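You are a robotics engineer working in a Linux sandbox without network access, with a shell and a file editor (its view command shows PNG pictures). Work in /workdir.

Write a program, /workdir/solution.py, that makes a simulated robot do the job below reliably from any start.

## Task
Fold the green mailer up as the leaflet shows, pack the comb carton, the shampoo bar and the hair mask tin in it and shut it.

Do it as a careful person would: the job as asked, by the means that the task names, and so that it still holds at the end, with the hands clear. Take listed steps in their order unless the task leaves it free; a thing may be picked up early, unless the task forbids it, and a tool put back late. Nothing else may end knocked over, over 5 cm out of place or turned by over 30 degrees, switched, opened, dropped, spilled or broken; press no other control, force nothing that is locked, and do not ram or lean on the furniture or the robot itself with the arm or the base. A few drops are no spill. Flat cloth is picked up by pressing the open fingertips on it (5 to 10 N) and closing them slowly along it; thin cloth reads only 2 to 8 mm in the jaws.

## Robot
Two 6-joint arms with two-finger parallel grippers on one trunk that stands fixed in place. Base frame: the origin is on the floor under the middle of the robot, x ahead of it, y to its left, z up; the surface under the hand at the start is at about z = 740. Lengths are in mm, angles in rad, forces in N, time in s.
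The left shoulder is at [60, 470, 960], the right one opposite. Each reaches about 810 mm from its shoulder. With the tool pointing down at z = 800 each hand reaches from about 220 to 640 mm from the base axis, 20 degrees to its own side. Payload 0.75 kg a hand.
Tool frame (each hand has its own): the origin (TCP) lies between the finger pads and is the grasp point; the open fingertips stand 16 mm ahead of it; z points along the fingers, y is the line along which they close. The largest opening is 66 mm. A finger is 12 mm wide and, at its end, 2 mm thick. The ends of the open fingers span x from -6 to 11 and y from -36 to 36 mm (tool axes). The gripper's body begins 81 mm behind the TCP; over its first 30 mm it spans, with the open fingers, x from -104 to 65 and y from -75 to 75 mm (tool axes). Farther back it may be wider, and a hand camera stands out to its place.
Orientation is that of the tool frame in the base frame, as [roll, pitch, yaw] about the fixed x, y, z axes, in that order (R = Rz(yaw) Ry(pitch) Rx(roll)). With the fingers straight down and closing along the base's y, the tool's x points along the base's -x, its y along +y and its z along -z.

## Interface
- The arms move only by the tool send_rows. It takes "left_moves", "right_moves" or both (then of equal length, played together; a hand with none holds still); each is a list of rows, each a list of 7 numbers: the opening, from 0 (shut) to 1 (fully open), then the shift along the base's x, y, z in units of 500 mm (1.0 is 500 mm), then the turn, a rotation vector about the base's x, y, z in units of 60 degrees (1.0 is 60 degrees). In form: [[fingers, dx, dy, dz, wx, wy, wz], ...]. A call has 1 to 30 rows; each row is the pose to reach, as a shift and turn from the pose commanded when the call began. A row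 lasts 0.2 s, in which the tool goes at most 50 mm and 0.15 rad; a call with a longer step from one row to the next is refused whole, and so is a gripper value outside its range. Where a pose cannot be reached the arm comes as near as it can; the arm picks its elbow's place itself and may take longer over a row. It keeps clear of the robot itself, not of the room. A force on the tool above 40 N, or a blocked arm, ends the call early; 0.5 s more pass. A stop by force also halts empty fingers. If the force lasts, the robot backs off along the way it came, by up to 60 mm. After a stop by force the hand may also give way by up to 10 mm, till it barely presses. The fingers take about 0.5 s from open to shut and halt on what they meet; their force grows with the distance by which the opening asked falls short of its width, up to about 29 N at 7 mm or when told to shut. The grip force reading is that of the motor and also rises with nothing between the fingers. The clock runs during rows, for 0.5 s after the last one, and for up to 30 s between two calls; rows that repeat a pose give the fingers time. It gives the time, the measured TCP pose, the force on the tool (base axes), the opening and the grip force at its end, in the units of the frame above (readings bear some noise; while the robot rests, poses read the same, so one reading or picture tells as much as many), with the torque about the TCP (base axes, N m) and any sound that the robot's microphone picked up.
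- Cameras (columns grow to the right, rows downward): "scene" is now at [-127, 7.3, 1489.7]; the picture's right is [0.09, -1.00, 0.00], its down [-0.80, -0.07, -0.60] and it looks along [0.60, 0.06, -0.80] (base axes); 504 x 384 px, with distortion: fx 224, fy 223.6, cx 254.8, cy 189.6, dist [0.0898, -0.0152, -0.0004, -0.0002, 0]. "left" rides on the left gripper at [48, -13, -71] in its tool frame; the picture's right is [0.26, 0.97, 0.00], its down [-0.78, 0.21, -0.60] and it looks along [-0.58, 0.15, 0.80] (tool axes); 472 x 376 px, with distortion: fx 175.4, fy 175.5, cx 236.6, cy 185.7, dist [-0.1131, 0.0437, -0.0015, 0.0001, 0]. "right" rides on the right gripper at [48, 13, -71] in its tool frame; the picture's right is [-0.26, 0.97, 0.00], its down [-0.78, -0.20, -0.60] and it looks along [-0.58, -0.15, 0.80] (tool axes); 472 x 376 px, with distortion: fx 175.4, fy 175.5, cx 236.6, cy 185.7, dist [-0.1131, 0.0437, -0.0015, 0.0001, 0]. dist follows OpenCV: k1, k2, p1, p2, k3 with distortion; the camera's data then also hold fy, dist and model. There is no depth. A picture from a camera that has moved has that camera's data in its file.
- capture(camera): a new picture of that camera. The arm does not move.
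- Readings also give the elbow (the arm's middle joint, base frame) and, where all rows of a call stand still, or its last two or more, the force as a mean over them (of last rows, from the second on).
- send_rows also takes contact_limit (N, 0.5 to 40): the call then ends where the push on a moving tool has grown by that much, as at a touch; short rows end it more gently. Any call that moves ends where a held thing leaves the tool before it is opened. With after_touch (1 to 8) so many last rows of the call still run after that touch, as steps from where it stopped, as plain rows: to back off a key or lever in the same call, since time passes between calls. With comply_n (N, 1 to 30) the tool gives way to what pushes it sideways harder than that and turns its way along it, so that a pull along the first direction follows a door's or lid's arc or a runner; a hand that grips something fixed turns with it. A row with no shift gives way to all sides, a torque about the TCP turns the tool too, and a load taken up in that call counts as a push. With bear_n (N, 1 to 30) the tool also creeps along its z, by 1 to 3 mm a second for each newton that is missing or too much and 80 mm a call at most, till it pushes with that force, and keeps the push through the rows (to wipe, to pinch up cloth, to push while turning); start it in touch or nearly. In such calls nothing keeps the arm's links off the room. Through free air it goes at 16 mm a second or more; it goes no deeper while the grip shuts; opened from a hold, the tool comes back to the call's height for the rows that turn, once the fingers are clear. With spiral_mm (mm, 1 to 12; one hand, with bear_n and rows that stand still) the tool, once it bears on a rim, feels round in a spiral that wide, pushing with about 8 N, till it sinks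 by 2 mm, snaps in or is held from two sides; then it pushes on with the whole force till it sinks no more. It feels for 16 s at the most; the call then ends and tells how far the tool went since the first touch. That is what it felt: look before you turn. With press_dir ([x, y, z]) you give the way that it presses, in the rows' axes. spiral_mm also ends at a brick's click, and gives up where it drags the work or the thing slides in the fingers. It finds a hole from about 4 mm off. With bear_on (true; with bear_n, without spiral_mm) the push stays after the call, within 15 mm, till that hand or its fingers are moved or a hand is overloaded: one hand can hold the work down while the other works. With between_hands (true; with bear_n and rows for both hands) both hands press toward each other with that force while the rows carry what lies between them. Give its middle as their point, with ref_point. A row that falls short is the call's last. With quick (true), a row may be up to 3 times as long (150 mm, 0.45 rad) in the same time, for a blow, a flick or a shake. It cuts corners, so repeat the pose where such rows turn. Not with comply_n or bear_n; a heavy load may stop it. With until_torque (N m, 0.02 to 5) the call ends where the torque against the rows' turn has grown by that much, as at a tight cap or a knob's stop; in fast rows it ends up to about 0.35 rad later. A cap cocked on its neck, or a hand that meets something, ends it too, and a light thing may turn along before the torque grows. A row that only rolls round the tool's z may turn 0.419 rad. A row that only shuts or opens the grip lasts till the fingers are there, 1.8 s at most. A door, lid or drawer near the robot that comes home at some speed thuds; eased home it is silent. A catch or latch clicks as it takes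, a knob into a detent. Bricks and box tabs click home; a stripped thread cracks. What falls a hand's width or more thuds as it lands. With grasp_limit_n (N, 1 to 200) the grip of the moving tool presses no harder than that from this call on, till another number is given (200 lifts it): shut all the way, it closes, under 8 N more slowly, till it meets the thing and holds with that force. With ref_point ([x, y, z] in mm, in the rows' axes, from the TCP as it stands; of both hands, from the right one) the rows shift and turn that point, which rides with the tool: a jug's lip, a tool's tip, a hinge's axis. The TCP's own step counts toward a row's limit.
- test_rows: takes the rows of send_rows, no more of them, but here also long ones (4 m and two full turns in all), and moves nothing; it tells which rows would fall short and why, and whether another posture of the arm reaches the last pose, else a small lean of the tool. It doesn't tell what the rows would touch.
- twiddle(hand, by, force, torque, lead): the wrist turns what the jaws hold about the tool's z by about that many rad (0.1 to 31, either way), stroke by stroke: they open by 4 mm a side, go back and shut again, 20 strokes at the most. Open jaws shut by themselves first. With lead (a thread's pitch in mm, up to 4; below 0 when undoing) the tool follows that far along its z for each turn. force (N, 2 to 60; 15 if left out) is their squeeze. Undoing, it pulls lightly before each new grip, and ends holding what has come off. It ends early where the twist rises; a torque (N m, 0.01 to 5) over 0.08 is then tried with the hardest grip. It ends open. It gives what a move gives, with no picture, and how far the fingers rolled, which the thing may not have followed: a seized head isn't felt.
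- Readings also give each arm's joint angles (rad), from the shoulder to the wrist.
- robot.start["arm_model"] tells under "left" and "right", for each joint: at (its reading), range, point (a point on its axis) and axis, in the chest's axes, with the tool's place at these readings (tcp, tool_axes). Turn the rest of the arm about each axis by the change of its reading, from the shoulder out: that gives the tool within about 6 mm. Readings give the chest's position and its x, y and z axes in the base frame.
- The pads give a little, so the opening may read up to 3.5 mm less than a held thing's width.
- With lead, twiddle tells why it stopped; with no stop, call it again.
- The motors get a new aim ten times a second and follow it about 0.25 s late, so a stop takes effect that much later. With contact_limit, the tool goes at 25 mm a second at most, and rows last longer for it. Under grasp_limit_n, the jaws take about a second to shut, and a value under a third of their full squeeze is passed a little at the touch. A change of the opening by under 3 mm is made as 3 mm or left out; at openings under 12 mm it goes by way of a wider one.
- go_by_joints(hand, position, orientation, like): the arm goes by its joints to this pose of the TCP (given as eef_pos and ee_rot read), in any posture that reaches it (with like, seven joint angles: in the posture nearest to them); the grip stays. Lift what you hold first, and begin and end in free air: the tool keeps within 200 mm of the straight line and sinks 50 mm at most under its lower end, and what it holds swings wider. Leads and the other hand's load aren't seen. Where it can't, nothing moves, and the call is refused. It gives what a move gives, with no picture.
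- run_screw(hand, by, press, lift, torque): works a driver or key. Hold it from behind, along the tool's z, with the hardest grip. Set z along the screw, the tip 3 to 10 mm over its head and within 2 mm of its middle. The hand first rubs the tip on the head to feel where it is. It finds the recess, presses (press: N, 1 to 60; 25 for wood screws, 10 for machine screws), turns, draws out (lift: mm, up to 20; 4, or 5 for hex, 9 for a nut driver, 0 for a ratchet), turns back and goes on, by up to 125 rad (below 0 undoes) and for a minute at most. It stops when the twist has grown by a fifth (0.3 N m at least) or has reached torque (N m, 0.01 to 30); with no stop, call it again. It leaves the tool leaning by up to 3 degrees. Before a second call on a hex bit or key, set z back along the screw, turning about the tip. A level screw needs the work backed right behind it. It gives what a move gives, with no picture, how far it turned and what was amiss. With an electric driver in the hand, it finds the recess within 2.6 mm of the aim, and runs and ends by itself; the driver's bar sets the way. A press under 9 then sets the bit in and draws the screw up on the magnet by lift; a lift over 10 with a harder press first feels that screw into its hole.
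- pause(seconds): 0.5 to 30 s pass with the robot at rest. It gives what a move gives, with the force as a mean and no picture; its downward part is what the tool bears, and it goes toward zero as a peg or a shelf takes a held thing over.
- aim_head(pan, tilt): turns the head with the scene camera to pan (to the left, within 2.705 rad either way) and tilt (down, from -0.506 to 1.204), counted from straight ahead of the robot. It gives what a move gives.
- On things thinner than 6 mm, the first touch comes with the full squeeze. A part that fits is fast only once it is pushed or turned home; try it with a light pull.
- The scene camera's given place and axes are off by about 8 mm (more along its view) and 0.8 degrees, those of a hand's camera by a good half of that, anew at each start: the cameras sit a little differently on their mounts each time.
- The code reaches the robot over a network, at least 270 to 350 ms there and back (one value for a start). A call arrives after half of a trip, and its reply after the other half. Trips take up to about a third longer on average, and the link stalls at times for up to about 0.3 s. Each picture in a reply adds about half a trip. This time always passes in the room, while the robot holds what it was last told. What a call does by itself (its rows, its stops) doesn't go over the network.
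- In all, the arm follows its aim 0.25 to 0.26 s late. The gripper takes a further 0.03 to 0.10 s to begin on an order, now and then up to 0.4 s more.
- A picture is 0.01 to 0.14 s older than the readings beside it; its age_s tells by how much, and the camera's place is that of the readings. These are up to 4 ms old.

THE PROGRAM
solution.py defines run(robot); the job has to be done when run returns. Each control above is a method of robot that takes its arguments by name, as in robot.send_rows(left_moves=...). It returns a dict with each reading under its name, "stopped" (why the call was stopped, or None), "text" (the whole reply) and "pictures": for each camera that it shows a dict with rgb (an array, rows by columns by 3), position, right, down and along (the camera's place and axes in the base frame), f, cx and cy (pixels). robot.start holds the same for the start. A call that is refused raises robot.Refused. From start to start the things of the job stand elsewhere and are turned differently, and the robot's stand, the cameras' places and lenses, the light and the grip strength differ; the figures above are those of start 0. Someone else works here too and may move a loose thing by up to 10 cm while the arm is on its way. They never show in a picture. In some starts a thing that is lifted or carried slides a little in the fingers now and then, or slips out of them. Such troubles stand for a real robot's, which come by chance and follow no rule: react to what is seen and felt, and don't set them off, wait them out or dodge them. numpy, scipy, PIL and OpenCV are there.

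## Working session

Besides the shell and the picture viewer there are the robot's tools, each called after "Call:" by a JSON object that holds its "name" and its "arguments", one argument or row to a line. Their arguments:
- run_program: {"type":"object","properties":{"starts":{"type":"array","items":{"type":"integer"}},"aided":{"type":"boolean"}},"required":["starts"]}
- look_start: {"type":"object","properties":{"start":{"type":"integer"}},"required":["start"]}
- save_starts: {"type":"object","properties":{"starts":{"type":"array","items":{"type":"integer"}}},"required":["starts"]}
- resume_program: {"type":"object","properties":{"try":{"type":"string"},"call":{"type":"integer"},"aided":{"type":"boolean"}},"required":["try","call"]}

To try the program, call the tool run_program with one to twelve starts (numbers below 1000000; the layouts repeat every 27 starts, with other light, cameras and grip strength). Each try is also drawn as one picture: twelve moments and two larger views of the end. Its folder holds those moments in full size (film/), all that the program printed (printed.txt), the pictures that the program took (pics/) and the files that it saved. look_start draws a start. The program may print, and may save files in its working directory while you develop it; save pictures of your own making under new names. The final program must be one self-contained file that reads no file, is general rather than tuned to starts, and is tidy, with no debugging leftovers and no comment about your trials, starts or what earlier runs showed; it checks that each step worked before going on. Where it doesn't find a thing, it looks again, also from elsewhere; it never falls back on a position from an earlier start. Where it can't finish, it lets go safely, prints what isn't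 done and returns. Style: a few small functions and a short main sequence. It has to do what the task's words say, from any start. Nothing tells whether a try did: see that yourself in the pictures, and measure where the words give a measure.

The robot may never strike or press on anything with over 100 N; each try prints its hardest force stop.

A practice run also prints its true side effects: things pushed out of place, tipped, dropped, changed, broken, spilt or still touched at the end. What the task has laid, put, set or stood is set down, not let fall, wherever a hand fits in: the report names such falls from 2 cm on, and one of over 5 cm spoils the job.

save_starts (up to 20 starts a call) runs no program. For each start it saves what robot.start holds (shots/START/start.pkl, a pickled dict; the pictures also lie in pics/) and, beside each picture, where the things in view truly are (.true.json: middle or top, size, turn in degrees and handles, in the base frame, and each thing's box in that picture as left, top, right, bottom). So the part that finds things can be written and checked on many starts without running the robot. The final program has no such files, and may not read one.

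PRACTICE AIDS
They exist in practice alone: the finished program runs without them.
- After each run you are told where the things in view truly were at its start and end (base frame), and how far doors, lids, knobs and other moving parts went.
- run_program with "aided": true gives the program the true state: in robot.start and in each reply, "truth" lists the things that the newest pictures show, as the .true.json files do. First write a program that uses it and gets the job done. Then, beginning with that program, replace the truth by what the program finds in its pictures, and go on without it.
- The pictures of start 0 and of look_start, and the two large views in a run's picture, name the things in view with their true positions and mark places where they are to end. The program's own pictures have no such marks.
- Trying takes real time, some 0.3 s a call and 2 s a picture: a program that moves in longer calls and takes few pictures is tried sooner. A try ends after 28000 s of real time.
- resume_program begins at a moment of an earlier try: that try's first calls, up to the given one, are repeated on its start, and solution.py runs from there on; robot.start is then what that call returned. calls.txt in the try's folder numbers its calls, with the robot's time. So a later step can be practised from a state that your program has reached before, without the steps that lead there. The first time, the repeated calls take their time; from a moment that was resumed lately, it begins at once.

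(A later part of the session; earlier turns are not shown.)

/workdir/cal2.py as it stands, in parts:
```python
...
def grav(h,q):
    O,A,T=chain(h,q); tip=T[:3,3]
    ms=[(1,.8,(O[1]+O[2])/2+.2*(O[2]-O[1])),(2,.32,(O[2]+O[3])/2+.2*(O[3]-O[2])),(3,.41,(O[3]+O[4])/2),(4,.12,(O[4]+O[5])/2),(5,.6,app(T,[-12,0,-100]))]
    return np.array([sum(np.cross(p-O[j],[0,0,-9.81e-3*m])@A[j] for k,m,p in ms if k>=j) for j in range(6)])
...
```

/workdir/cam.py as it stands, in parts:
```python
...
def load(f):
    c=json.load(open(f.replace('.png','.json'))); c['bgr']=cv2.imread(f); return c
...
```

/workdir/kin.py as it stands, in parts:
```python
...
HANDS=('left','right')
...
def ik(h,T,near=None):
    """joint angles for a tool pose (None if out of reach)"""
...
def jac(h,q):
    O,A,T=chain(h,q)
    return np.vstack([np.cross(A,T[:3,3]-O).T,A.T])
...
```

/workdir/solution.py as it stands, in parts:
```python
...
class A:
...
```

```bash
cd /workdir; grep . $(ls -d runs/* | tail -1)/printed.txt | sed 's/right cmd//; s/None//; s/  */ /g'
```

```text
 [ 330. -136. 800.] err [-0.3 -1.2 9.4 0.1 0.2 -0.1] F [0.9, 2.3, 4.4] 
 [ 330. -136. 800.] err [-0.5 -1.4 7.7 0.1 0.2 0. ] F [1.1, 2.9, 5.4] 
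 [ 330. -136. 800.] err [-0.7 -1.7 7.4 -0. 0.3 0. ] F [1.0, 0.9, 3.8] 
 [ 330. -136. 800.] err [-1. -2.1 7.2 -0. 0.3 0. ] F [0.0, 1.9, 4.7] 
z
 [ 330. -136. 803.] err [-1.1 -2.3 4. -0.1 0.3 -0.1] F [0.6, 3.1, 1.3] 
 [ 330. -136. 806.] err [-2.2 -3.9 0.7 -0.5 0.6 -0.1] F [-2.2, -3.6, -1.0] 
 [ 330. -136. 809.] err [-2.8 -4.4 -2.1 -0.7 0.8 -0.1] F [-3.7, -4.7, -2.2] 
 [ 330. -136. 812.] err [-4. -6. -5. -1.1 1.2 0. ] F [-2.0, -2.6, -5.2] 
 [ 330. -136. 815.] err [-4.6 -6.6 -7.9 -1.4 1.4 0. ] F [-2.3, -3.3, -6.5] 
 [ 330. -136. 818.] err [ -5.2 -7. -10. -1.6 1.6 0. ] F [-0.7, -1.9, -6.8] 
 [ 330. -136. 821.] err [ -5.6 -7.4 -11.9 -1.8 1.8 0. ] F [0.0, 0.2, -9.2] 
 [ 330. -136. 824.] err [ -5.8 -7.7 -12.1 -1.8 1.8 0. ] F [-1.5, -0.9, -8.8] 
 [ 330. -136. 821.] err [-5.5 -7.4 -8.6 -1.8 1.8 0. ] F [-0.2, -0.6, -5.5] 
 [ 330. -136. 818.] err [-4.5 -5.9 -5.2 -1.4 1.4 0. ] F [0.9, 2.5, -3.7] 
 [ 330. -136. 815.] err [-3.3 -4.8 -2.1 -1. 1.1 0. ] F [2.0, 2.0, -1.0] 
 [ 330. -136. 812.] err [-2.2 -3.7 0.6 -0.7 0.8 0. ] F [1.5, 2.2, 0.8] 
 [ 330. -136. 809.] err [-1.3 -2.4 3.8 -0.3 0.6 0. ] F [1.9, 3.3, 2.6] 
 [ 330. -136. 806.] err [-0.4 -1.7 6.2 -0. 0.3 0. ] F [3.3, 3.3, 4.3] 
 [ 330. -136. 803.] err [-0.3 -1.3 7.8 0.1 0.2 -0.1] F [1.6, 2.9, 4.8] 
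 [ 330. -136. 800.] err [-0.3 -1.4 7.3 0.1 0.2 -0.1] F [1.3, 1.0, 5.1] 
rad
 [ 331.9 -133.7 800. ] err [-2.7 -4.4 3.8 -0.3 0.6 -0.1] F [-8.8, -9.7, 3.7] 
 [ 333.8 -131.4 800. ] err [-3.1 -4.7 3.5 -0.2 0.5 -0.1] F [-9.2, -10.2, 2.1] 
 [ 335.8 -129.1 800. ] err [-2.8 -4.8 3.7 -0.2 0.5 -0.1] F [-8.7, -11.2, 1.6] 
 [ 337.7 -126.8 800. ] err [-3. -4.5 3.8 -0.1 0.4 -0.1] F [-10.2, -11.9, 2.7] 
 [ 339.6 -124.5 800. ] err [-3. -4.3 4.4 -0.2 0.5 -0.1] F [-8.8, -11.0, 2.7] 
 [ 341.5 -122.2 800. ] err [-2.7 -4. 4.1 -0.2 0.5 0. ] F [-8.6, -11.3, 2.1] 
 [ 343.4 -119.9 800. ] err [-2.7 -3.7 4.2 -0.2 0.5 0. ] F [-9.5, -11.3, 1.2] 
 [ 345.4 -117.6 800. ] err [-3. -3.6 4.3 -0.2 0.5 0. ] F [-10.0, -11.4, 2.4] 
 [ 343.4 -119.9 800. ] err [-0.9 -1.2 4.3 -0.2 0.5 0. ] F [3.4, 3.6, 1.8] 
 [ 341.5 -122.2 800. ] err [-1.6 -2.1 0.8 -0.5 0.8 0. ] F [5.2, 6.4, 0.8] 
 [ 339.6 -124.5 800. ] err [-2.1 -3.2 -2.4 -0.9 1. 0. ] F [6.9, 7.5, -0.7] 
 [ 337.7 -126.8 800. ] err [-3.8 -4.9 -6.4 -1.2 1.4 0. ] F [9.0, 11.1, -4.9] 
 [ 335.8 -129.1 800. ] err [-3.7 -5.1 -8.9 -1.6 1.5 0. ] F [10.7, 13.4, -5.3] 
 [ 333.8 -131.4 800. ] err [-4.1 -5.7 -8.6 -1.6 1.5 0. ] F [10.5, 12.2, -6.2] 
 [ 331.9 -133.7 800. ] err [-3.7 -5.1 -8.7 -1.6 1.6 -0.1] F [10.1, 12.2, -6.6] 
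 [ 330. -136. 800.] err [-3.8 -5.5 -7.8 -1.6 1.6 -0.1] F [9.9, 12.9, -6.6] 
tan
 [ 327.7 -134.1 800. ] err [-3. -6.3 -7.8 -1.5 1.5 -0.1] F [7.9, 9.3, -4.5] 
 [ 325.4 -132.2 800. ] err [-3.7 -6.6 -8.2 -1.5 1.5 0. ] F [9.9, 11.7, -5.5] 
 [ 323.1 -130.2 800. ] err [-3.9 -7.1 -8.4 -1.5 1.5 0. ] F [7.7, 7.5, -6.0] 
 [ 320.8 -128.3 800. ] err [-4. -6.8 -8. -1.5 1.5 -0.1] F [6.1, 6.7, -5.8] 
 [ 318.5 -126.4 800. ] err [-4.2 -6.9 -7.8 -1.5 1.5 -0.1] F [5.6, 6.7, -5.9] 
 [ 316.2 -124.5 800. ] err [-4. -7.1 -7.5 -1.6 1.4 0. ] F [2.2, 1.7, -5.6] 
 [ 313.9 -122.6 800. ] err [-3.4 -7.8 -7.3 -1.5 1.4 0. ] F [2.6, 1.9, -6.1] 
 [ 311.6 -120.6 800. ] err [-3.2 -7.8 -7.3 -1.5 1.4 0. ] F [1.9, 1.6, -5.8] 
 [ 313.9 -122.6 800. ] err [-5.6 -5.4 -7. -1.5 1.4 0. ] F [-1.4, -0.1, -5.1] 
 [ 316.2 -124.5 800. ] err [-5.9 -4.8 -6.7 -1.3 1.4 0. ] F [1.3, 2.5, -4.0] 
 [ 318.5 -126.4 800. ] err [-5.7 -4.7 -6.6 -1.3 1.4 0. ] F [2.4, 5.4, -4.2] 
 [ 320.8 -128.3 800. ] err [-5. -4.9 -6.4 -1.3 1.4 0. ] F [2.5, 4.8, -3.3] 
 [ 323.1 -130.2 800. ] err [-5.3 -4.3 -6.2 -1.3 1.3 0. ] F [4.0, 8.1, -3.6] 
 [ 325.4 -132.2 800. ] err [-4.9 -4.7 -6. -1.3 1.3 0. ] F [6.4, 7.6, -3.1] 
 [ 327.7 -134.1 800. ] err [-5.6 -4.2 -6.2 -1.3 1.3 0. ] F [4.5, 6.5, -4.0] 
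 [ 330. -136. 800.] err [-4.9 -4.5 -5.9 -1.2 1.4 0. ] F [3.8, 7.3, -4.0] 
fast up
 [ 330. -136. 860.] err [ -5.7 -5.6 -10.4 -1.6 1.8 0. ] F [-1.2, -0.3, -8.2] 
 [ 330. -136. 860.] err [-5.4 -5.5 -9.5 -1.6 1.8 0. ] F [-0.5, 0.1, -8.0] 
 [ 330. -136. 860.] err [-5.1 -5.2 -8.8 -1.6 1.8 0. ] F [-0.2, 0.5, -7.7] 
 [ 330. -136. 860.] err [-4.8 -4.9 -8.3 -1.6 1.7 0. ] F [1.2, 1.4, -7.4] 
press
 [ 330. -136. 775.] err [ 0.6 -0.5 9.5 0.1 0.2 0. ] F [1.3, 2.7, 4.4] 
 [ 330. -136. 765.] err [ 0.7 -1. 8.1 0.1 0.1 0. ] F [2.3, 2.6, 5.3] 
 [ 330. -136. 762.] err [ 0.2 -1.8 7.6 0. 0.3 0. ] F [-0.4, 0.9, 5.0] 
 [ 330. -136. 759.] err [ 0.1 -1.7 8.1 0. 0.3 0. ] F [0.6, -0.6, 5.2] 
 [ 330. -136. 756.] err [ 0.5 -1.5 8.5 0.1 0.1 0. ] F [2.5, 3.0, 5.0] 
 [ 330. -136. 753.] err [ 0.4 -1.4 7.9 0.1 0.1 0. ] F [2.0, 2.2, 4.5] 
 [ 330. -136. 750.] err [ 0. -2.2 8. 0. 0.3 -0.1] F [-0.2, 0.2, 4.7] 
 [ 330. -136. 747.] err [ 0.1 -2.1 10. 0. 0.3 -0.1] F [1.0, 0.1, 13.9] 
 [ 330. -136. 744.] err [ 0.2 -2.1 13. 0.1 0.2 -0.1] F [-0.6, -2.5, 19.1] 
 [ 330. -136. 741.] err [ 0.5 -1.8 16. 0.1 0.1 -0.1] F [-3.4, -5.5, 24.3] 
 [ 330. -136. 738.] err [ 0.7 -1.1 19.1 0.3 -0. -0.1] F [-7.0, -8.8, 27.8] 
 [ 330. -136. 735.] err [ 1.5 -0.2 22.1 0.6 -0.1 -0.1] F [-6.8, -10.8, 32.4] 
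 [ 330. -136. 738.] err [ 1.5 -0.1 19. 0.7 -0.2 -0.1] F [-3.5, -5.8, 27.8] 
 [ 330. -136. 741.] err [ 1.5 -0.1 16. 0.7 -0.2 -0.1] F [-2.8, -4.6, 22.5] 
 [ 330. -136. 744.] err [ 1.4 -0.1 13. 0.7 -0.2 -0.1] F [-1.4, -3.0, 15.6] 
 [ 330. -136. 747.] err [ 1.3 -0.1 10. 0.6 -0.1 -0.1] F [0.2, -0.5, 9.7] 
 [ 330. -136. 750.] err [ 0.6 -0.7 7.3 0.4 0. -0.1] F [-0.4, -1.9, 3.7] 
 [ 330. -136. 753.] err [-0.3 -1.9 4. 0.1 0.3 -0.1] F [1.3, 2.0, 0.3] 
 [ 330. -136. 756.] err [-1.5 -3.4 0.9 -0.3 0.6 -0.1] F [0.7, 0.8, -0.6] 
 [ 330. -136. 759.] err [-2.4 -4.2 -2.2 -0.6 0.9 -0.1] F [3.5, 4.1, -4.1] 
 [ 330. -136. 762.] err [-3.4 -5.5 -5.1 -0.9 1. -0.1] F [3.8, 5.3, -5.6] 
 [ 330. -136. 765.] err [-4.1 -6.3 -7.8 -1.1 1.2 -0.1] F [6.1, 6.3, -7.0] 
 [ 330. -136. 768.] err [-4.7 -6.9 -8.9 -1.4 1.5 -0.1] F [5.4, 6.7, -8.9] 
 [ 330. -136. 771.] err [-5.3 -7.2 -9.5 -1.4 1.6 -0.1] F [3.7, 3.3, -9.8] 
 [ 330. -136. 774.] err [-5. -6.9 -9.7 -1.4 1.6 -0.1] F [4.6, 4.6, -9.0] 
 [ 330. -136. 800.] err [ -6.3 -8.1 -12.9 -1.6 1.7 0. ] F [-1.2, -0.2, -7.3] 
```

```bash
cd /workdir; python3 - <<'E'
from cal2 import *
np.set_printoptions(precision=2)
L=pickle.load(open('runs/007_start0/log.pkl','rb'))
pq=None
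for i,e in enumerate(L):
    h=e[1];o=e[3]; q=np.delete(o[h+'_joint angles'],2); qc=ik(h,e[2])
    J=jac(h,q)
    if i%2: print(i,np.degrees(qc-pq) if pq is not None else '',np.degrees(qc-q),J.T@np.r_[np.array(o[h+'_wrist_force'])/1000,o[h+'_ft_torque']])
    pq=qc
for i in range(6):
    s=pickle.load(open(f'shots/{i}/start.pkl','rb')); print([(s[h+'_eef_pos'],s[h+'_ee_rot']) for h in HANDS])
E
```

```text
1 [0. 0. 0. 0. 0. 0.] [ 0.17  1.11 -0.15 -0.29 -1.16  0.38] [ 0.44 -2.41 -2.05  0.11 -0.24 -0.02]
3 [0. 0. 0. 0. 0. 0.] [ 0.17  1.   -0.26 -0.29 -1.1   0.38] [ 0.52 -1.99 -1.42  0.11 -0.05 -0.01]
5 [ 0.   -0.36 -0.08  0.    0.44 -0.  ] [ 0.23  0.28 -0.42 -0.29 -0.69  0.38] [-0.21  0.75  1.54 -0.16  0.51 -0.03]
7 [ 0.   -0.35 -0.09  0.    0.44 -0.  ] [ 0.17 -0.42 -0.49 -0.29 -0.72  0.38] [ 0.03  2.42  2.18 -0.08  0.34 -0.06]
9 [ 0.   -0.34 -0.11  0.    0.45  0.  ] [ 0.17 -1.1  -0.47 -0.29 -0.74  0.38] [-0.23  2.83  1.96 -0.18  0.01 -0.04]
11 [ 0.   -0.33 -0.12  0.    0.45 -0.  ] [ 0.17 -1.26 -0.64 -0.29 -0.7   0.38] [ 0.23  3.57  2.26  0.1  -0.12  0.02]
13 [ 0.    0.34  0.11  0.   -0.45  0.  ] [ 0.17 -0.59 -0.3  -0.29 -1.14  0.38] [ 0.35  1.56  0.25  0.14 -0.15  0.02]
15 [ 0.    0.35  0.1   0.   -0.44 -0.  ] [ 0.17  0.21 -0.09 -0.29 -1.12  0.38] [ 0.11 -0.41 -0.89  0.02 -0.21 -0.02]
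17 [ 0.    0.35  0.09  0.   -0.44  0.  ] [ 0.17  0.91 -0.02 -0.29 -1.09  0.38] [-0.14 -2.2  -2.48 -0.13 -0.6  -0.07]
19 [ 0.    0.36  0.08  0.   -0.44 -0.  ] [ 0.17  0.94  0.08 -0.29 -1.16  0.38] [-0.12 -2.15 -1.52 -0.13 -0.03 -0.04]
21 [-0.01  0.44 -0.81  0.    0.38 -0.01] [ 0.22  1.01 -0.97 -0.29 -0.52  0.36] [ 0.33  0.91  4.52  0.05  2.41 -0.02]
23 [-0.01  0.44 -0.83  0.    0.39 -0.01] [ 0.15  0.97 -0.89 -0.29 -0.55  0.35] [0.18 0.94 5.08 0.01 2.8  0.01]
25 [-0.01  0.45 -0.84  0.    0.39 -0.01] [ 0.14  0.94 -0.79 -0.29 -0.69  0.34] [-0.16  0.95  4.59 -0.11  2.51 -0.03]
27 [-0.01  0.45 -0.85  0.    0.4  -0.01] [ 0.12  0.92 -0.65 -0.29 -0.69  0.33] [ 0.31  0.95  4.83  0.06  2.7  -0.04]
29 [ 0.01 -0.45  0.85  0.   -0.4   0.01] [ 0.14  0.02  0.24 -0.29 -1.15  0.34] [ 0.03 -1.35 -3.02 -0.   -1.33 -0.03]
31 [ 0.01 -0.44  0.83  0.   -0.39  0.01] [ 0.15 -0.87 -0.09 -0.29 -0.96  0.35] [ 0.02  0.06 -4.15  0.03 -2.57 -0.02]
33 [ 0.01 -0.44  0.82  0.   -0.38  0.01] [ 0.16 -1.11  0.06 -0.29 -1.15  0.36] [-0.2   0.26 -4.64 -0.05 -2.95  0.  ]
35 [ 0.01 -0.43  0.81  0.   -0.37  0.01] [ 0.17 -1.06  0.14 -0.29 -1.27  0.38] [ 0.18  0.36 -4.69  0.03 -3.    0.  ]
37 [ 0.4   0.01 -0.02  0.    0.01  0.4 ] [ 0.23 -0.99 -0.18 -0.29 -0.97  0.55] [-0.18  0.06 -4.55 -0.11 -2.78 -0.04]
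39 [ 0.4   0.02 -0.03  0.    0.01  0.4 ] [ 0.22 -0.96 -0.36 -0.29 -0.83  0.37] [-0.26  0.96 -2.28 -0.17 -1.81 -0.06]
41 [ 0.4   0.02 -0.04  0.    0.02  0.4 ] [ 0.22 -0.8  -0.44 -0.29 -0.79  0.54] [-0.26  1.74 -0.01 -0.18 -0.75 -0.06]
43 [ 0.4   0.03 -0.05  0.    0.03  0.4 ] [ 0.33 -0.75 -0.54 -0.29 -0.86  0.53] [-0.23  1.96  0.23 -0.07 -0.6  -0.02]
45 [-0.4  -0.03  0.05  0.   -0.02 -0.4 ] [-0.12 -0.69 -0.32 -0.29 -0.91  0.14] [ 0.15  1.27 -0.18  0.07 -0.54  0.03]
47 [-0.4  -0.02  0.04  0.   -0.02 -0.4 ] [-0.06 -0.73 -0.24 -0.29 -0.94  0.26] [ 0.35  0.74 -1.15  0.14 -0.85  0.03]
49 [-0.4  -0.01  0.03  0.   -0.01 -0.4 ] [-0.06 -0.64 -0.18 -0.29 -0.97  0.26] [-0.17 -0.1  -3.01 -0.07 -1.77  0.01]
51 [-0.4  -0.01  0.01  0.   -0.01 -0.4 ] [-0.06 -0.66 -0.26 -0.29 -0.87  0.15] [ 0.67  0.58 -2.08  0.26 -1.41  0.01]
53 [0. 0. 0. 0. 0. 0.] [ 0.06 -1.1  -0.24 -0.4  -1.03  0.26] [ 0.15  3.09  1.74  0.13 -0.33  0.04]
55 [0. 0. 0. 0. 0. 0.] [ 0.06 -1.1  -0.13 -0.4  -1.15  0.26] [-0.06  2.69  0.92  0.04 -0.67  0.04]
57 [ 0.    1.3   0.06  0.   -1.36  0.  ] [ 0.23  1.12 -0.07 -0.29 -1.08  0.43] [-0.03 -2.62 -2.26 -0.08 -0.39 -0.03]
59 [ 0.   0.4  0.   0.  -0.4 -0. ] [ 0.23  1.11 -0.17 -0.29 -1.31  0.43] [-0.25 -1.88 -0.74 -0.22  0.35 -0.11]
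61 [ 0.    0.41 -0.01  0.   -0.39 -0.  ] [ 0.23  1.12 -0.25 -0.29 -0.95  0.43] [ 0.01 -2.18 -1.83 -0.14 -0.25 -0.08]
63 [ 0.    0.41 -0.02  0.   -0.39 -0.  ] [ 0.23  1.48 -0.29 -0.29 -1.33  0.43] [-0.37 -5.65 -2.74 -0.01  0.31  0.06]
65 [ 0.    0.42 -0.03  0.   -0.38  0.  ] [ 0.23  2.37 -0.46 -0.29 -1.93  0.43] [-0.31 -8.39 -1.69 -0.13  1.99 -0.04]
67 [ 0.    0.42 -0.04  0.   -0.38 -0.  ] [ 0.23  3.2  -0.54 -0.29 -2.17  0.43] [ -0.59 -10.55  -0.74  -0.21   3.28  -0.07]
69 [ 0.   -0.42  0.04  0.    0.38 -0.  ] [ 0.23  2.37 -0.46 -0.4  -1.41  0.43] [-0.27 -8.51 -2.43 -0.09  1.11 -0.04]
71 [ 0.   -0.41  0.03  0.    0.39  0.  ] [ 0.23  1.54 -0.4  -0.4  -0.64  0.43] [-0.16 -4.35 -2.16 -0.07 -0.19 -0.04]
73 [ 0.   -0.41  0.02  0.    0.39 -0.  ] [ 0.23  0.72 -0.36 -0.4  -0.49  0.43] [ 0.07 -0.93 -1.37  0.05 -0.8   0.04]
75 [ 0.   -0.4   0.01  0.    0.4   0.  ] [ 0.23 -0.09 -0.35 -0.4  -0.56  0.43] [-0.02  0.3  -1.74 -0.03 -1.43 -0.04]
77 [ 0.   -0.4  -0.01  0.    0.4  -0.  ] [ 0.23 -0.89 -0.35 -0.4  -0.5   0.43] [-0.34  0.85 -2.55 -0.1  -2.12  0.02]
79 [ 0.   -0.39 -0.02  0.    0.41 -0.  ] [ 0.23 -1.04 -0.38 -0.4  -0.66  0.43] [-0.36  2.82 -0.36 -0.07 -1.38  0.03]
81 [ 0.   -3.24 -0.43  0.    3.68 -0.  ] [ 0.17 -1.29 -0.84 -0.4  -0.18  0.55] [ 0.32  2.91  1.62  0.15 -0.19  0.02]
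[([355.3, 221.5, 1067.1], [3.133, -0.008, 3.14]), ([330.6, -127.9, 1026.2], [-3.131, -0.005, -3.141])]
[([343.7, 238.9, 1014.2], [3.133, -0.009, 3.141]), ([338.2, -102.8, 989.9], [-3.133, -0.009, -3.141])]
[([269.2, 108.4, 1063.6], [3.13, -0.007, 3.14]), ([365.6, -203.5, 1025.8], [-3.133, -0.009, -3.14])]
[([333.1, 254.2, 1058.9], [3.137, -0.005, 3.141]), ([343.7, -84.1, 973.5], [-3.129, -0.009, -3.14])]
[([372.8, 188.7, 972.9], [3.135, -0.01, -3.142]), ([340.8, -95.0, 1007.2], [-3.129, -0.009, 3.142])]
[([346.5, 70.7, 987.7], [3.131, -0.007, 3.141]), ([306.7, -178.0, 1070.5], [-3.133, -0.005, -3.142])]
```

```bash
cd /workdir; mkdir -p src; cat > src/a_geom.py <<'E'
import cv2
import numpy as np
from scipy.ndimage import map_coordinates
from scipy.optimize import least_squares
from scipy.spatial.transform import Rotation

# ---------------------------------------------------------------- geometry

X, Y, Z = np.eye(3)
LEFT, RIGHT = HANDS = ("left", "right")
SIDE = {LEFT: 1, RIGHT: -1}
TABLE = 740.0
DOWN = np.diag([-1.0, 1.0, -1.0])


class Failed(Exception):
    """A step did not work and cannot be made good."""


def unit(v):
    v = np.asarray(v, float)
    return v / np.linalg.norm(v)


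def turn(vector):
    return cv2.Rodrigues(np.asarray(vector, float))[0]


def rot(axis, degrees):
    return turn(unit(axis) * np.radians(degrees))


def turn_vector(R):
    return Rotation.from_matrix(R).as_rotvec()


def frame(z, x):
    z = unit(z)
    x = unit(np.asarray(x, float) - np.dot(x, z) * z)
    return np.column_stack([x, np.cross(z, x), z])


def pose(p=(0, 0, 0), R=np.eye(3)):
    T = np.eye(4)
    T[:3, :3], T[:3, 3] = R, p
    return T


def small(v):
    """The pose of a shift (mm) and a turn vector (degrees)."""
    return pose(v[:3], turn(np.radians(v[3:])))


def flat(x, y, yaw):
    return pose([x, y, TABLE], rot(Z, yaw))


def inv(T):
    return pose(-T[:3, :3].T @ T[:3, 3], T[:3, :3].T)


def apply(T, points):
    return np.asarray(points, float) @ T[:3, :3].T + T[:3, 3]


def diff(A, B):
    """Shift (mm) and turn (degrees) from A to B, in their common axes."""
    return np.r_[B[:3, 3] - A[:3, 3], np.degrees(turn_vector(B[:3, :3] @ A[:3, :3].T))]


def local(A, B):
    return diff(np.eye(4), inv(A) @ B)


def between(A, B, u):
    d = diff(A, B) * u
    return pose(A[:3, 3] + d[:3], turn(np.radians(d[3:])) @ A[:3, :3])


def sin(degrees):
    return np.sin(np.radians(degrees))


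def cos(degrees):
    return np.cos(np.radians(degrees))


# -------------------------------------------------------------- kinematics

LIMITS = np.array([[-3.054, 3.054], [-1.815, 1.222], [0.035, 3.107],
                   [-3.054, 3.054], [-1.833, 2.199], [-3.054, 3.054]])
LINKS = np.array([[0, 0, 0], [59.6, 0, 300], [0, 0, 200], [0, 0, 100], [0, 0, 104.7], [0, 0, 95]])


def shoulder(hand):
    return np.array([60.0, 470.0 * SIDE[hand], 960.0])


def forward(hand, q):
    roll, p, R = -SIDE[hand] * Z, shoulder(hand), np.eye(3)
    for axis, angle, link in zip((roll, Y, Y, roll, Y, roll), q, LINKS):
        R = R @ turn(axis * angle)
        p = p + R @ link
    return pose(p, R)


def inverse(hand, T):
    """Joint angles for a tool pose; beyond its reach the arm is stretched out."""
    w = T[:3, 3] - 199.7 * T[:3, 2] - shoulder(hand)
    a, b, bend = np.hypot(59.6, 300), 300.0, np.arctan2(59.6, 300)
    d = min(np.linalg.norm(w), a + b - 1e-6)
    pan = np.arctan2(w[1], w[0])
    lift = np.arctan2(np.hypot(*w[:2]), w[2]) - np.arccos((a * a + d * d - b * b) / (2 * a * d)) - bend
    elbow = np.pi - np.arccos((a * a + b * b - d * d) / (2 * a * b)) + bend
    M = (turn(Z * pan) @ turn(Y * (lift + elbow))).T @ T[:3, :3]
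    s = -SIDE[hand]
    return np.array([s * pan, lift, elbow, s * np.arctan2(M[1, 2], M[0, 2]),
                     np.arccos(np.clip(M[2, 2], -1, 1)), s * np.arctan2(M[2, 1], -M[2, 0])])


def margin(q):
    """How far (rad) a posture is from the joints' ends, a straight elbow and a straight wrist."""
    return min((q - LIMITS[:, 0]).min(), (LIMITS[:, 1] - q).min(), q[2] - 0.3, q[4] - 0.1)
E
cat > src/b_arm.py <<'E'


# ------------------------------------------------------------------ motion

CAMERA = {h: pose([48, -13 * s, -71], frame([-0.576, 0.153 * s, 0.803], [0.256 * s, 0.967, 0]))
          for h, s in SIDE.items()}
ERROR_SPREAD = np.array([1, 1, 1, 4, 2, 3] + [6] * 3 + [0.5] * 3 + [3] * 3 + [0.3] * 3, float)
FRICTION = np.radians([0.15, 1.1, 0.45, 0.2, 0.35, 0.15])
WORK = pose([330, 0, TABLE])


def true_tool(hand, q, errors):
    """Where the tool truly is at read joint angles, given the joint and stand errors."""
    return WORK @ small(errors[6:12]) @ inv(WORK) @ forward(hand, q + np.radians(errors[:6]))


def true_camera(hand, q, errors):
    return true_tool(hand, q, errors) @ CAMERA[hand] @ small(errors[12:])


class Arm:
    """One arm: its calibration, where it is meant to be, and what it was last told."""

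    def __init__(self, name, reading):
        self.name = name
        self.errors = np.zeros(18)
        self.friction = FRICTION.copy()
        self.bias = np.zeros(6)
        self.read(reading)
        self.aim = self.q.copy()
        self.sent = forward(name, self.q)
        self.opening = 66.0

    def read(self, reading):
        self.q = np.delete(reading[self.name + "_joint angles"], 2)
        self.gap = reading[self.name + "_finger_gap"]
        self.force = np.array(reading[self.name + "_wrist_force"])

    def joints(self, T):
        """The joint readings at which the tool truly stands at T."""
        stand = WORK @ small(self.errors[6:12]) @ inv(WORK)
        return inverse(self.name, inv(stand) @ T) - np.radians(self.errors[:6])

    @property
    def tool(self):
        return true_tool(self.name, self.q, self.errors)

    @property
    def goal(self):
        return true_tool(self.name, self.aim, self.errors)

    def commands(self, track):
        """Poses to command for a track of joint angles: each joint is led by its friction."""
        at, lead, poses = self.q.copy(), np.zeros(6), []
        for q in track:
            moving = abs(q - at) > 0.0015
            lead = np.where(moving, np.sign(q - at), lead)
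            at = np.where(moving, q, at)
            poses.append(forward(self.name, q + self.bias + lead * self.friction))
        return poses
E
cat > dev.py <<'E'

np.set_printoptions(precision=1,suppress=True,linewidth=200)
import pickle
E
cat > e4.py <<'E'
LOG=[]
def send(robot,arm,track,g=0):
    rows=[]
    P=arm.commands(track)
    for T in P:
        d=diff(arm.sent,T); rows.append([g,*map(float,d[:3]/500),*map(float,d[3:]/60)])
    o=robot.send_rows(**{arm.name+'_moves':rows}); q0=arm.q; arm.read(o); arm.sent=P[-1]; arm.aim=track[-1]
    LOG.append((arm.name,q0,np.array(track),inverse(arm.name,P[-1]),arm.q,o['stopped']))
def run(robot):
  try:
    rng=np.random.default_rng(0)
    for h in HANDS:
        arm=Arm(h,robot.start); s=SIDE[h]
        T=pose([330,200*s,900],DOWN)
        o=robot.go_by_joints(hand=h,position=list(T[:3,3]),orientation=[np.pi,0,np.pi]); print(o['text'][:300]); arm.read(o); arm.sent=T; arm.aim=inverse(h,T)
        for i in range(45):
            while 1:
                k=[1,.3,.1][i%3]
                N=pose(rng.uniform([280,-80*s,820],[520,250*s,950]) if s>0 else rng.uniform([280,-250,820],[520,80,950]),turn([*rng.normal(size=2)*.4,0])@rot(Z,rng.uniform(-90,90))@DOWN)
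                N=between(T,N,k); d=diff(T,N); n=int(max(np.linalg.norm(d[:3])/25,np.linalg.norm(d[3:])/5))+2
                tr=[inverse(h,between(T,N,u)) for u in np.arange(1,n+1)/n]
                if n<28 and min(map(margin,tr))>.1 and abs(np.diff(tr,axis=0)).max()<.25: break
            send(robot,arm,tr+[tr[-1]]); T=N
        robot.go_by_joints(hand=h,position=[330,400*s,1000],orientation=[np.pi,0,np.pi])
  finally: pickle.dump(LOG,open('log.pkl','wb')); print('\n'*3000)
E
cat src/a_geom.py src/b_arm.py dev.py e4.py > solution.py
```

```text
(no output)
```

Call:
{"name": "run_program", "arguments": {
  "starts": [9,40]
}}

```text
start 9: the program ran to its end; ended at 245 s after 94 calls; force stops 0; side effects: none; picture: runs/008_start9/film.png
truly, at the start (base frame, mm): green mailer middle [345.0, -78.0, 741.0], turned -98.0 degrees; comb carton middle [568.0, 249.0, 748.0], turned 157.0 degrees; green mailer inside top [349.0, -79.0, 743.0], turned -98.0 degrees; shampoo bar middle [431.0, 246.0, 750.0], turned 174.0 degrees; hair mask tin middle [485.0, 117.0, 749.0], turned -18.0 degrees; green mailer left inner wall middle [374.0, 126.0, 741.0], turned to 0.0 degrees (shut 90.0, open 0.0); green mailer front wall middle [252.0, -65.0, 741.0], turned to 0.0 degrees (shut 90.0, open 0.0); green mailer back wall middle [439.0, -91.0, 741.0], turned to -0.0 degrees (shut 90.0, open 0.0); green mailer right outer wall middle [327.0, -206.0, 741.0], turned to -0.0 degrees (shut 90.0, open 0.0); green mailer left wall top middle [368.0, 88.0, 741.0], turned to 0.0 degrees (shut 90.0, open 0.0); green mailer right front ear middle [237.0, -180.0, 741.0], turned to -0.0 degrees (shut 90.0, open 0.0); green mailer right back ear middle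 [421.0, -206.0, 741.0], turned to 0.0 degrees (shut 90.0, open 0.0); green mailer right wall top middle [322.0, -244.0, 741.0], turned to 0.0 degrees (shut 90.0, open 0.0); green mailer left outer wall middle [363.0, 50.0, 741.0], turned to -0.0 degrees (shut 90.0, open 0.0); green mailer left front ear middle [269.0, 50.0, 741.0], turned to -0.0 degrees (shut 90.0, open 0.0); green mailer left back ear middle [453.0, 24.0, 741.0], turned to 0.0 degrees (shut 90.0, open 0.0)
truly, at the end (base frame, mm): green mailer middle [345.0, -78.0, 741.0], turned -98.0 degrees; comb carton middle [568.0, 249.0, 748.0], turned 157.0 degrees; green mailer inside top [349.0, -79.0, 743.0], turned -98.0 degrees; shampoo bar middle [431.0, 246.0, 750.0], turned 174.0 degrees; hair mask tin middle [485.0, 117.0, 749.0], turned -18.0 degrees; green mailer right inner wall middle [316.0, -282.0, 741.0], turned to 0.0 degrees (shut 90.0, open 0.0); green mailer right wall top middle [322.0, -244.0, 741.0], turned to 0.0 degrees (shut 90.0, open 0.0); green mailer right outer wall middle [327.0, -206.0, 741.0], turned to -0.0 degrees (shut 90.0, open 0.0); green mailer right back ear middle [421.0, -206.0, 741.0], turned to 0.0 degrees (shut 90.0, open 0.0); green mailer right front ear middle [237.0, -180.0, 741.0], turned to -0.0 degrees (shut 90.0, open 0.0); green mailer right lid wing middle [516.0, -212.0, 741.0], turned to 0.0 degrees (shut 90.0, open 0.0); green mailer left inner wall middle [374.0, 126.0, 741.0], turned to 0.0 degrees (shut 90.0, open 0.0); green mailer left wall top middle [368.0, 88.0, 741.0], turned to 0.0 degrees (shut 90.0, open 0.0); green mailer back wall middle [439.0, -91.0, 741.0], turned to -0.0 degrees (shut 90.0, open 0.0); green mailer front wall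 middle [252.0, -65.0, 741.0], turned to 0.0 degrees (shut 90.0, open 0.0); green mailer left outer wall middle [363.0, 50.0, 741.0], turned to -0.0 degrees (shut 90.0, open 0.0)
truly, parts that move: green mailer left inner wall turns from 90 (shut) to 0 (open) degrees: 0 at the start, 0 to 0 on the way, 0 at the end; green mailer front wall turns from 90 (shut) to 0 (open) degrees: 0 at the start, 0 to 0 on the way, 0 at the end; green mailer back wall turns from 90 (shut) to 0 (open) degrees: -0 at the start, -0 to -0 on the way, -0 at the end; green mailer right outer wall turns from 90 (shut) to 0 (open) degrees: -0 at the start, -0 to -0 on the way, -0 at the end; green mailer left wall top turns from 90 (shut) to 0 (open) degrees: 0 at the start, 0 to 0 on the way, 0 at the end; green mailer right front ear turns from 90 (shut) to 0 (open) degrees: -0 at the start, -0 to -0 on the way, -0 at the end; green mailer right back ear turns from 90 (shut) to 0 (open) degrees: 0 at the start, 0 to 0 on the way, 0 at the end; green mailer right wall top turns from 90 (shut) to 0 (open) degrees: 0 at the start, 0 to 0 on the way, 0 at the end

start 40: the program ran to its end; ended at 240 s after 94 calls; force stops 0; side effects: none; picture: runs/008_start40/film.png
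truly, at the start (base frame, mm): green mailer middle [299.0, -200.0, 741.0], turned -109.0 degrees; comb carton middle [544.0, -54.0, 748.0], turned 172.0 degrees; green mailer inside top [303.0, -201.0, 743.0], turned -109.0 degrees; shampoo bar middle [401.0, 115.0, 750.0], turned -41.0 degrees; hair mask tin middle [527.0, 161.0, 749.0], turned -67.0 degrees; green mailer back wall middle [389.0, -230.0, 741.0], turned to -0.0 degrees (shut 90.0, open 0.0); green mailer lid middle [477.0, -260.0, 741.0], turned to -0.0 degrees (shut 90.0, open 0.0); green mailer right back ear middle [351.0, -340.0, 741.0], turned to 0.0 degrees (shut 90.0, open 0.0); green mailer right lid wing middle [442.0, -362.0, 741.0], turned to 0.0 degrees (shut 90.0, open 0.0); green mailer tuck flap middle [562.0, -288.0, 741.0], turned to -0.0 degrees (shut 90.0, open 0.0); green mailer left lid wing middle [512.0, -157.0, 741.0], turned to 0.0 degrees (shut 90.0, open 0.0); green mailer left back ear middle [425.0, -119.0, 741.0], turned to 0.0 degrees (shut 90.0, open 0.0); green mailer right outer wall middle [258.0, -322.0, 741.0], turned to -0.0 degrees (shut 90.0, open 0.0); green mailer right wall top middle [246.0, -359.0, 741.0], turned to 0.0 degrees (shut 90.0, open 0.0); green mailer left outer wall middle [341.0, -78.0, 741.0], turned to -0.0 degrees (shut 90.0, open 0.0); green mailer right inner wall middle [234.0, -395.0, 741.0], turned to 0.0 degrees (shut 90.0, open 0.0)
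truly, at the end (base frame, mm): green mailer middle [299.0, -200.0, 741.0], turned -109.0 degrees; comb carton middle [544.0, -54.0, 748.0], turned 172.0 degrees; green mailer inside top [303.0, -201.0, 743.0], turned -109.0 degrees; shampoo bar middle [401.0, 115.0, 750.0], turned -41.0 degrees; hair mask tin middle [527.0, 161.0, 749.0], turned -67.0 degrees; green mailer right back ear middle [351.0, -340.0, 741.0], turned to 0.0 degrees (shut 90.0, open 0.0); green mailer right wall top middle [246.0, -359.0, 741.0], turned to 0.0 degrees (shut 90.0, open 0.0); green mailer right inner wall middle [234.0, -395.0, 741.0], turned to 0.0 degrees (shut 90.0, open 0.0); green mailer right outer wall middle [258.0, -322.0, 741.0], turned to -0.0 degrees (shut 90.0, open 0.0); green mailer right lid wing middle [442.0, -362.0, 741.0], turned to 0.0 degrees (shut 90.0, open 0.0); green mailer back wall middle [389.0, -230.0, 741.0], turned to -0.0 degrees (shut 90.0, open 0.0); green mailer right front ear middle [174.0, -280.0, 741.0], turned to -0.0 degrees (shut 90.0, open 0.0); green mailer lid middle [477.0, -260.0, 741.0], turned to -0.0 degrees (shut 90.0, open 0.0); green mailer tuck flap middle [562.0, -288.0, 741.0], turned to -0.0 degrees (shut 90.0, open 0.0); green mailer front wall middle [210.0, -170.0, 741.0], turned to 0.0 degrees (shut 90.0, open 0.0); green mailer left back ear middle [425.0, -119.0, 741.0], turned to 0.0 degrees (shut 90.0, open 0.0)
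truly, parts that move: green mailer back wall turns from 90 (shut) to 0 (open) degrees: -0 at the start, -0 to -0 on the way, -0 at the end; green mailer lid turns from 90 (shut) to 0 (open) degrees: -0 at the start, -0 to -0 on the way, -0 at the end; green mailer right back ear turns from 90 (shut) to 0 (open) degrees: 0 at the start, 0 to 0 on the way, 0 at the end; green mailer right lid wing turns from 90 (shut) to 0 (open) degrees: 0 at the start, 0 to 0 on the way, 0 at the end; green mailer tuck flap turns from 90 (shut) to 0 (open) degrees: -0 at the start, -0 to -0 on the way, -0 at the end; green mailer left lid wing turns from 90 (shut) to 0 (open) degrees: 0 at the start, 0 to 0 on the way, 0 at the end; green mailer left back ear turns from 90 (shut) to 0 (open) degrees: 0 at the start, 0 to 0 on the way, 0 at the end; green mailer right outer wall turns from 90 (shut) to 0 (open) degrees: -0 at the start, -0 to -0 on the way, -0 at the end
```

```bash
cd /workdir; cat > an4.py <<'E'
from solution import *
import glob
from cal2 import grav
np.set_printoptions(precision=2)
for r in sorted(glob.glob('runs/008*')):
  L=pickle.load(open(r+'/log.pkl','rb'))
  for h in HANDS:
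    S=[e for e in L if e[0]==h]; print(r,h,[e[5] for e in S if e[5]])
    E=np.degrees([e[3]-e[4] for e in S]); s=np.array([np.sign(np.round(e[3]-e[2][-1],5)) for e in S]); G=np.array([grav(h,e[4]) for e in S])
    D=np.array([diff(forward(h,e[2][-1]),forward(h,e[4])) for e in S]); print('  cart',D.mean(0),D.std(0))
    for j in range(6):
        A=np.c_[np.ones(len(S)),s[:,j]]; c=np.linalg.lstsq(A,E[:,j])[0]; g=G[:,j]-G[:,j].mean()
        A2=np.c_[A,g,s[:,j]*(abs(G[:,j])-abs(G[:,j]).mean())]; c2=np.linalg.lstsq(A2,E[:,j])[0]
        print('  j',j,c,round((E[:,j]-A@c).std(),2),c2,round((E[:,j]-A2@c2).std(),2),'G %.1f %.1f'%(G[:,j].mean(),G[:,j].std()))
E
python3 an4.py; grep . runs/008_start9/printed.txt | head
```

```text
runs/008_start40 left []
  cart [ -2.69   2.54 -14.1    1.2    1.27  -0.07] [1.11 1.29 3.11 0.35 0.31 0.2 ]
  j 0 [0.   0.15] 0.09 [0.   0.15 0.   0.  ] 0.09 G 0.0 0.0
  j 1 [-1.43  1.14] 0.27 [-1.44  1.17 -0.21  0.1 ] 0.17 G 7.8 0.9
  j 2 [-0.35  0.38] 0.3 [-0.35  0.37 -0.26  0.21] 0.3 G 3.3 0.2
  j 3 [-0.06  0.15] 0.19 [-0.06  0.12 -0.73  0.37] 0.14 G 0.1 0.2
  j 4 [-0.01  0.19] 0.22 [-0.01  0.19 -0.06  0.09] 0.22 G -0.0 0.2
  j 5 [0.09 0.29] 0.18 [ 0.09  0.29 -0.16 -2.62] 0.18 G -0.0 0.0
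runs/008_start40 right []
  cart [ -2.55  -2.83 -14.14  -1.25   1.22  -0.  ] [1.18 1.11 3.17 0.3  0.24 0.17]
  j 0 [0.01 0.14] 0.09 [0.01 0.14 0.   0.  ] 0.09 G 0.0 0.0
  j 1 [-1.51  1.28] 0.22 [-1.52  1.28 -0.14  0.13] 0.18 G 7.5 0.8
  j 2 [-0.24  0.42] 0.31 [-0.24  0.42 -0.3   0.25] 0.3 G 3.3 0.2
  j 3 [-0.04  0.12] 0.17 [-0.04  0.12 -0.45 -0.02] 0.15 G 0.1 0.2
  j 4 [-0.02  0.25] 0.21 [-0.03  0.26  0.18  0.79] 0.21 G 0.0 0.1
  j 5 [0.04 0.2 ] 0.22 [ 0.04  0.18 -3.06 -2.47] 0.21 G 0.0 0.0
runs/008_start9 left []
  cart [ 8.6  63.89  1.32  0.41  5.74 16.81] [ 5.79 30.35  8.69  5.1   5.41  8.54]
  j 0 [8.68 0.78] 4.72 [8.68 0.78 0.   0.  ] 4.72 G 0.0 0.0
  j 1 [4.08 1.52] 4.89 [ 4.09  1.72 -1.52 -0.26] 4.59 G 7.3 1.0
  j 2 [-7.3   0.83] 7.87 [-7.3   1.01  9.12 -0.19] 7.49 G 3.2 0.3
  j 3 [-4.24  0.67] 3.55 [-4.25  0.97  7.64  4.2 ] 3.32 G 0.0 0.2
  j 4 [-1.15 -0.08] 7.02 [ -1.18  -0.43 -13.43   1.93] 6.76 G -0.1 0.1
  j 5 [-8.   -0.17] 5.5 [-7.98 -0.17 22.7  28.45] 5.47 G -0.0 0.0
runs/008_start9 right []
  cart [ -2.47  -3.04 -14.    -1.28   1.2    0.02] [0.98 1.15 3.03 0.34 0.22 0.17]
  j 0 [0.02 0.16] 0.07 [0.02 0.16 0.   0.  ] 0.07 G 0.0 0.0
  j 1 [-1.47  1.19] 0.19 [-1.47  1.2  -0.18  0.11] 0.11 G 7.5 0.8
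  j 2 [-0.25  0.43] 0.19 [-0.25  0.43 -0.18 -0.16] 0.19 G 3.3 0.2
  j 3 [-0.02  0.15] 0.17 [-0.02  0.15 -0.64  0.05] 0.11 G 0.1 0.2
  j 4 [-0.03  0.21] 0.19 [-0.03  0.21 -0.02  0.37] 0.19 G 0.0 0.1
  j 5 [0.09 0.22] 0.18 [ 0.09  0.2  -4.32 -3.03] 0.16 G 0.0 0.0
t: 1.4
left_eef_pos: [331.4, 200.3, 900.9]
left_ee_rot: [3.141, -0.002, -3.139]
left_wrist_force: [2.8, -1.1, 6.2]
left_ft_torque: [0.17, 0.21, 0.02]
left_finger_gap: 65.9
left_finger_force: 0.1
left_joint angles: [0.782, 0.201, 0.0, 1.862, 0.002, 1.08, 0.782]
left_elbow: [143.8, 387.0, 1242.0]
righ
```

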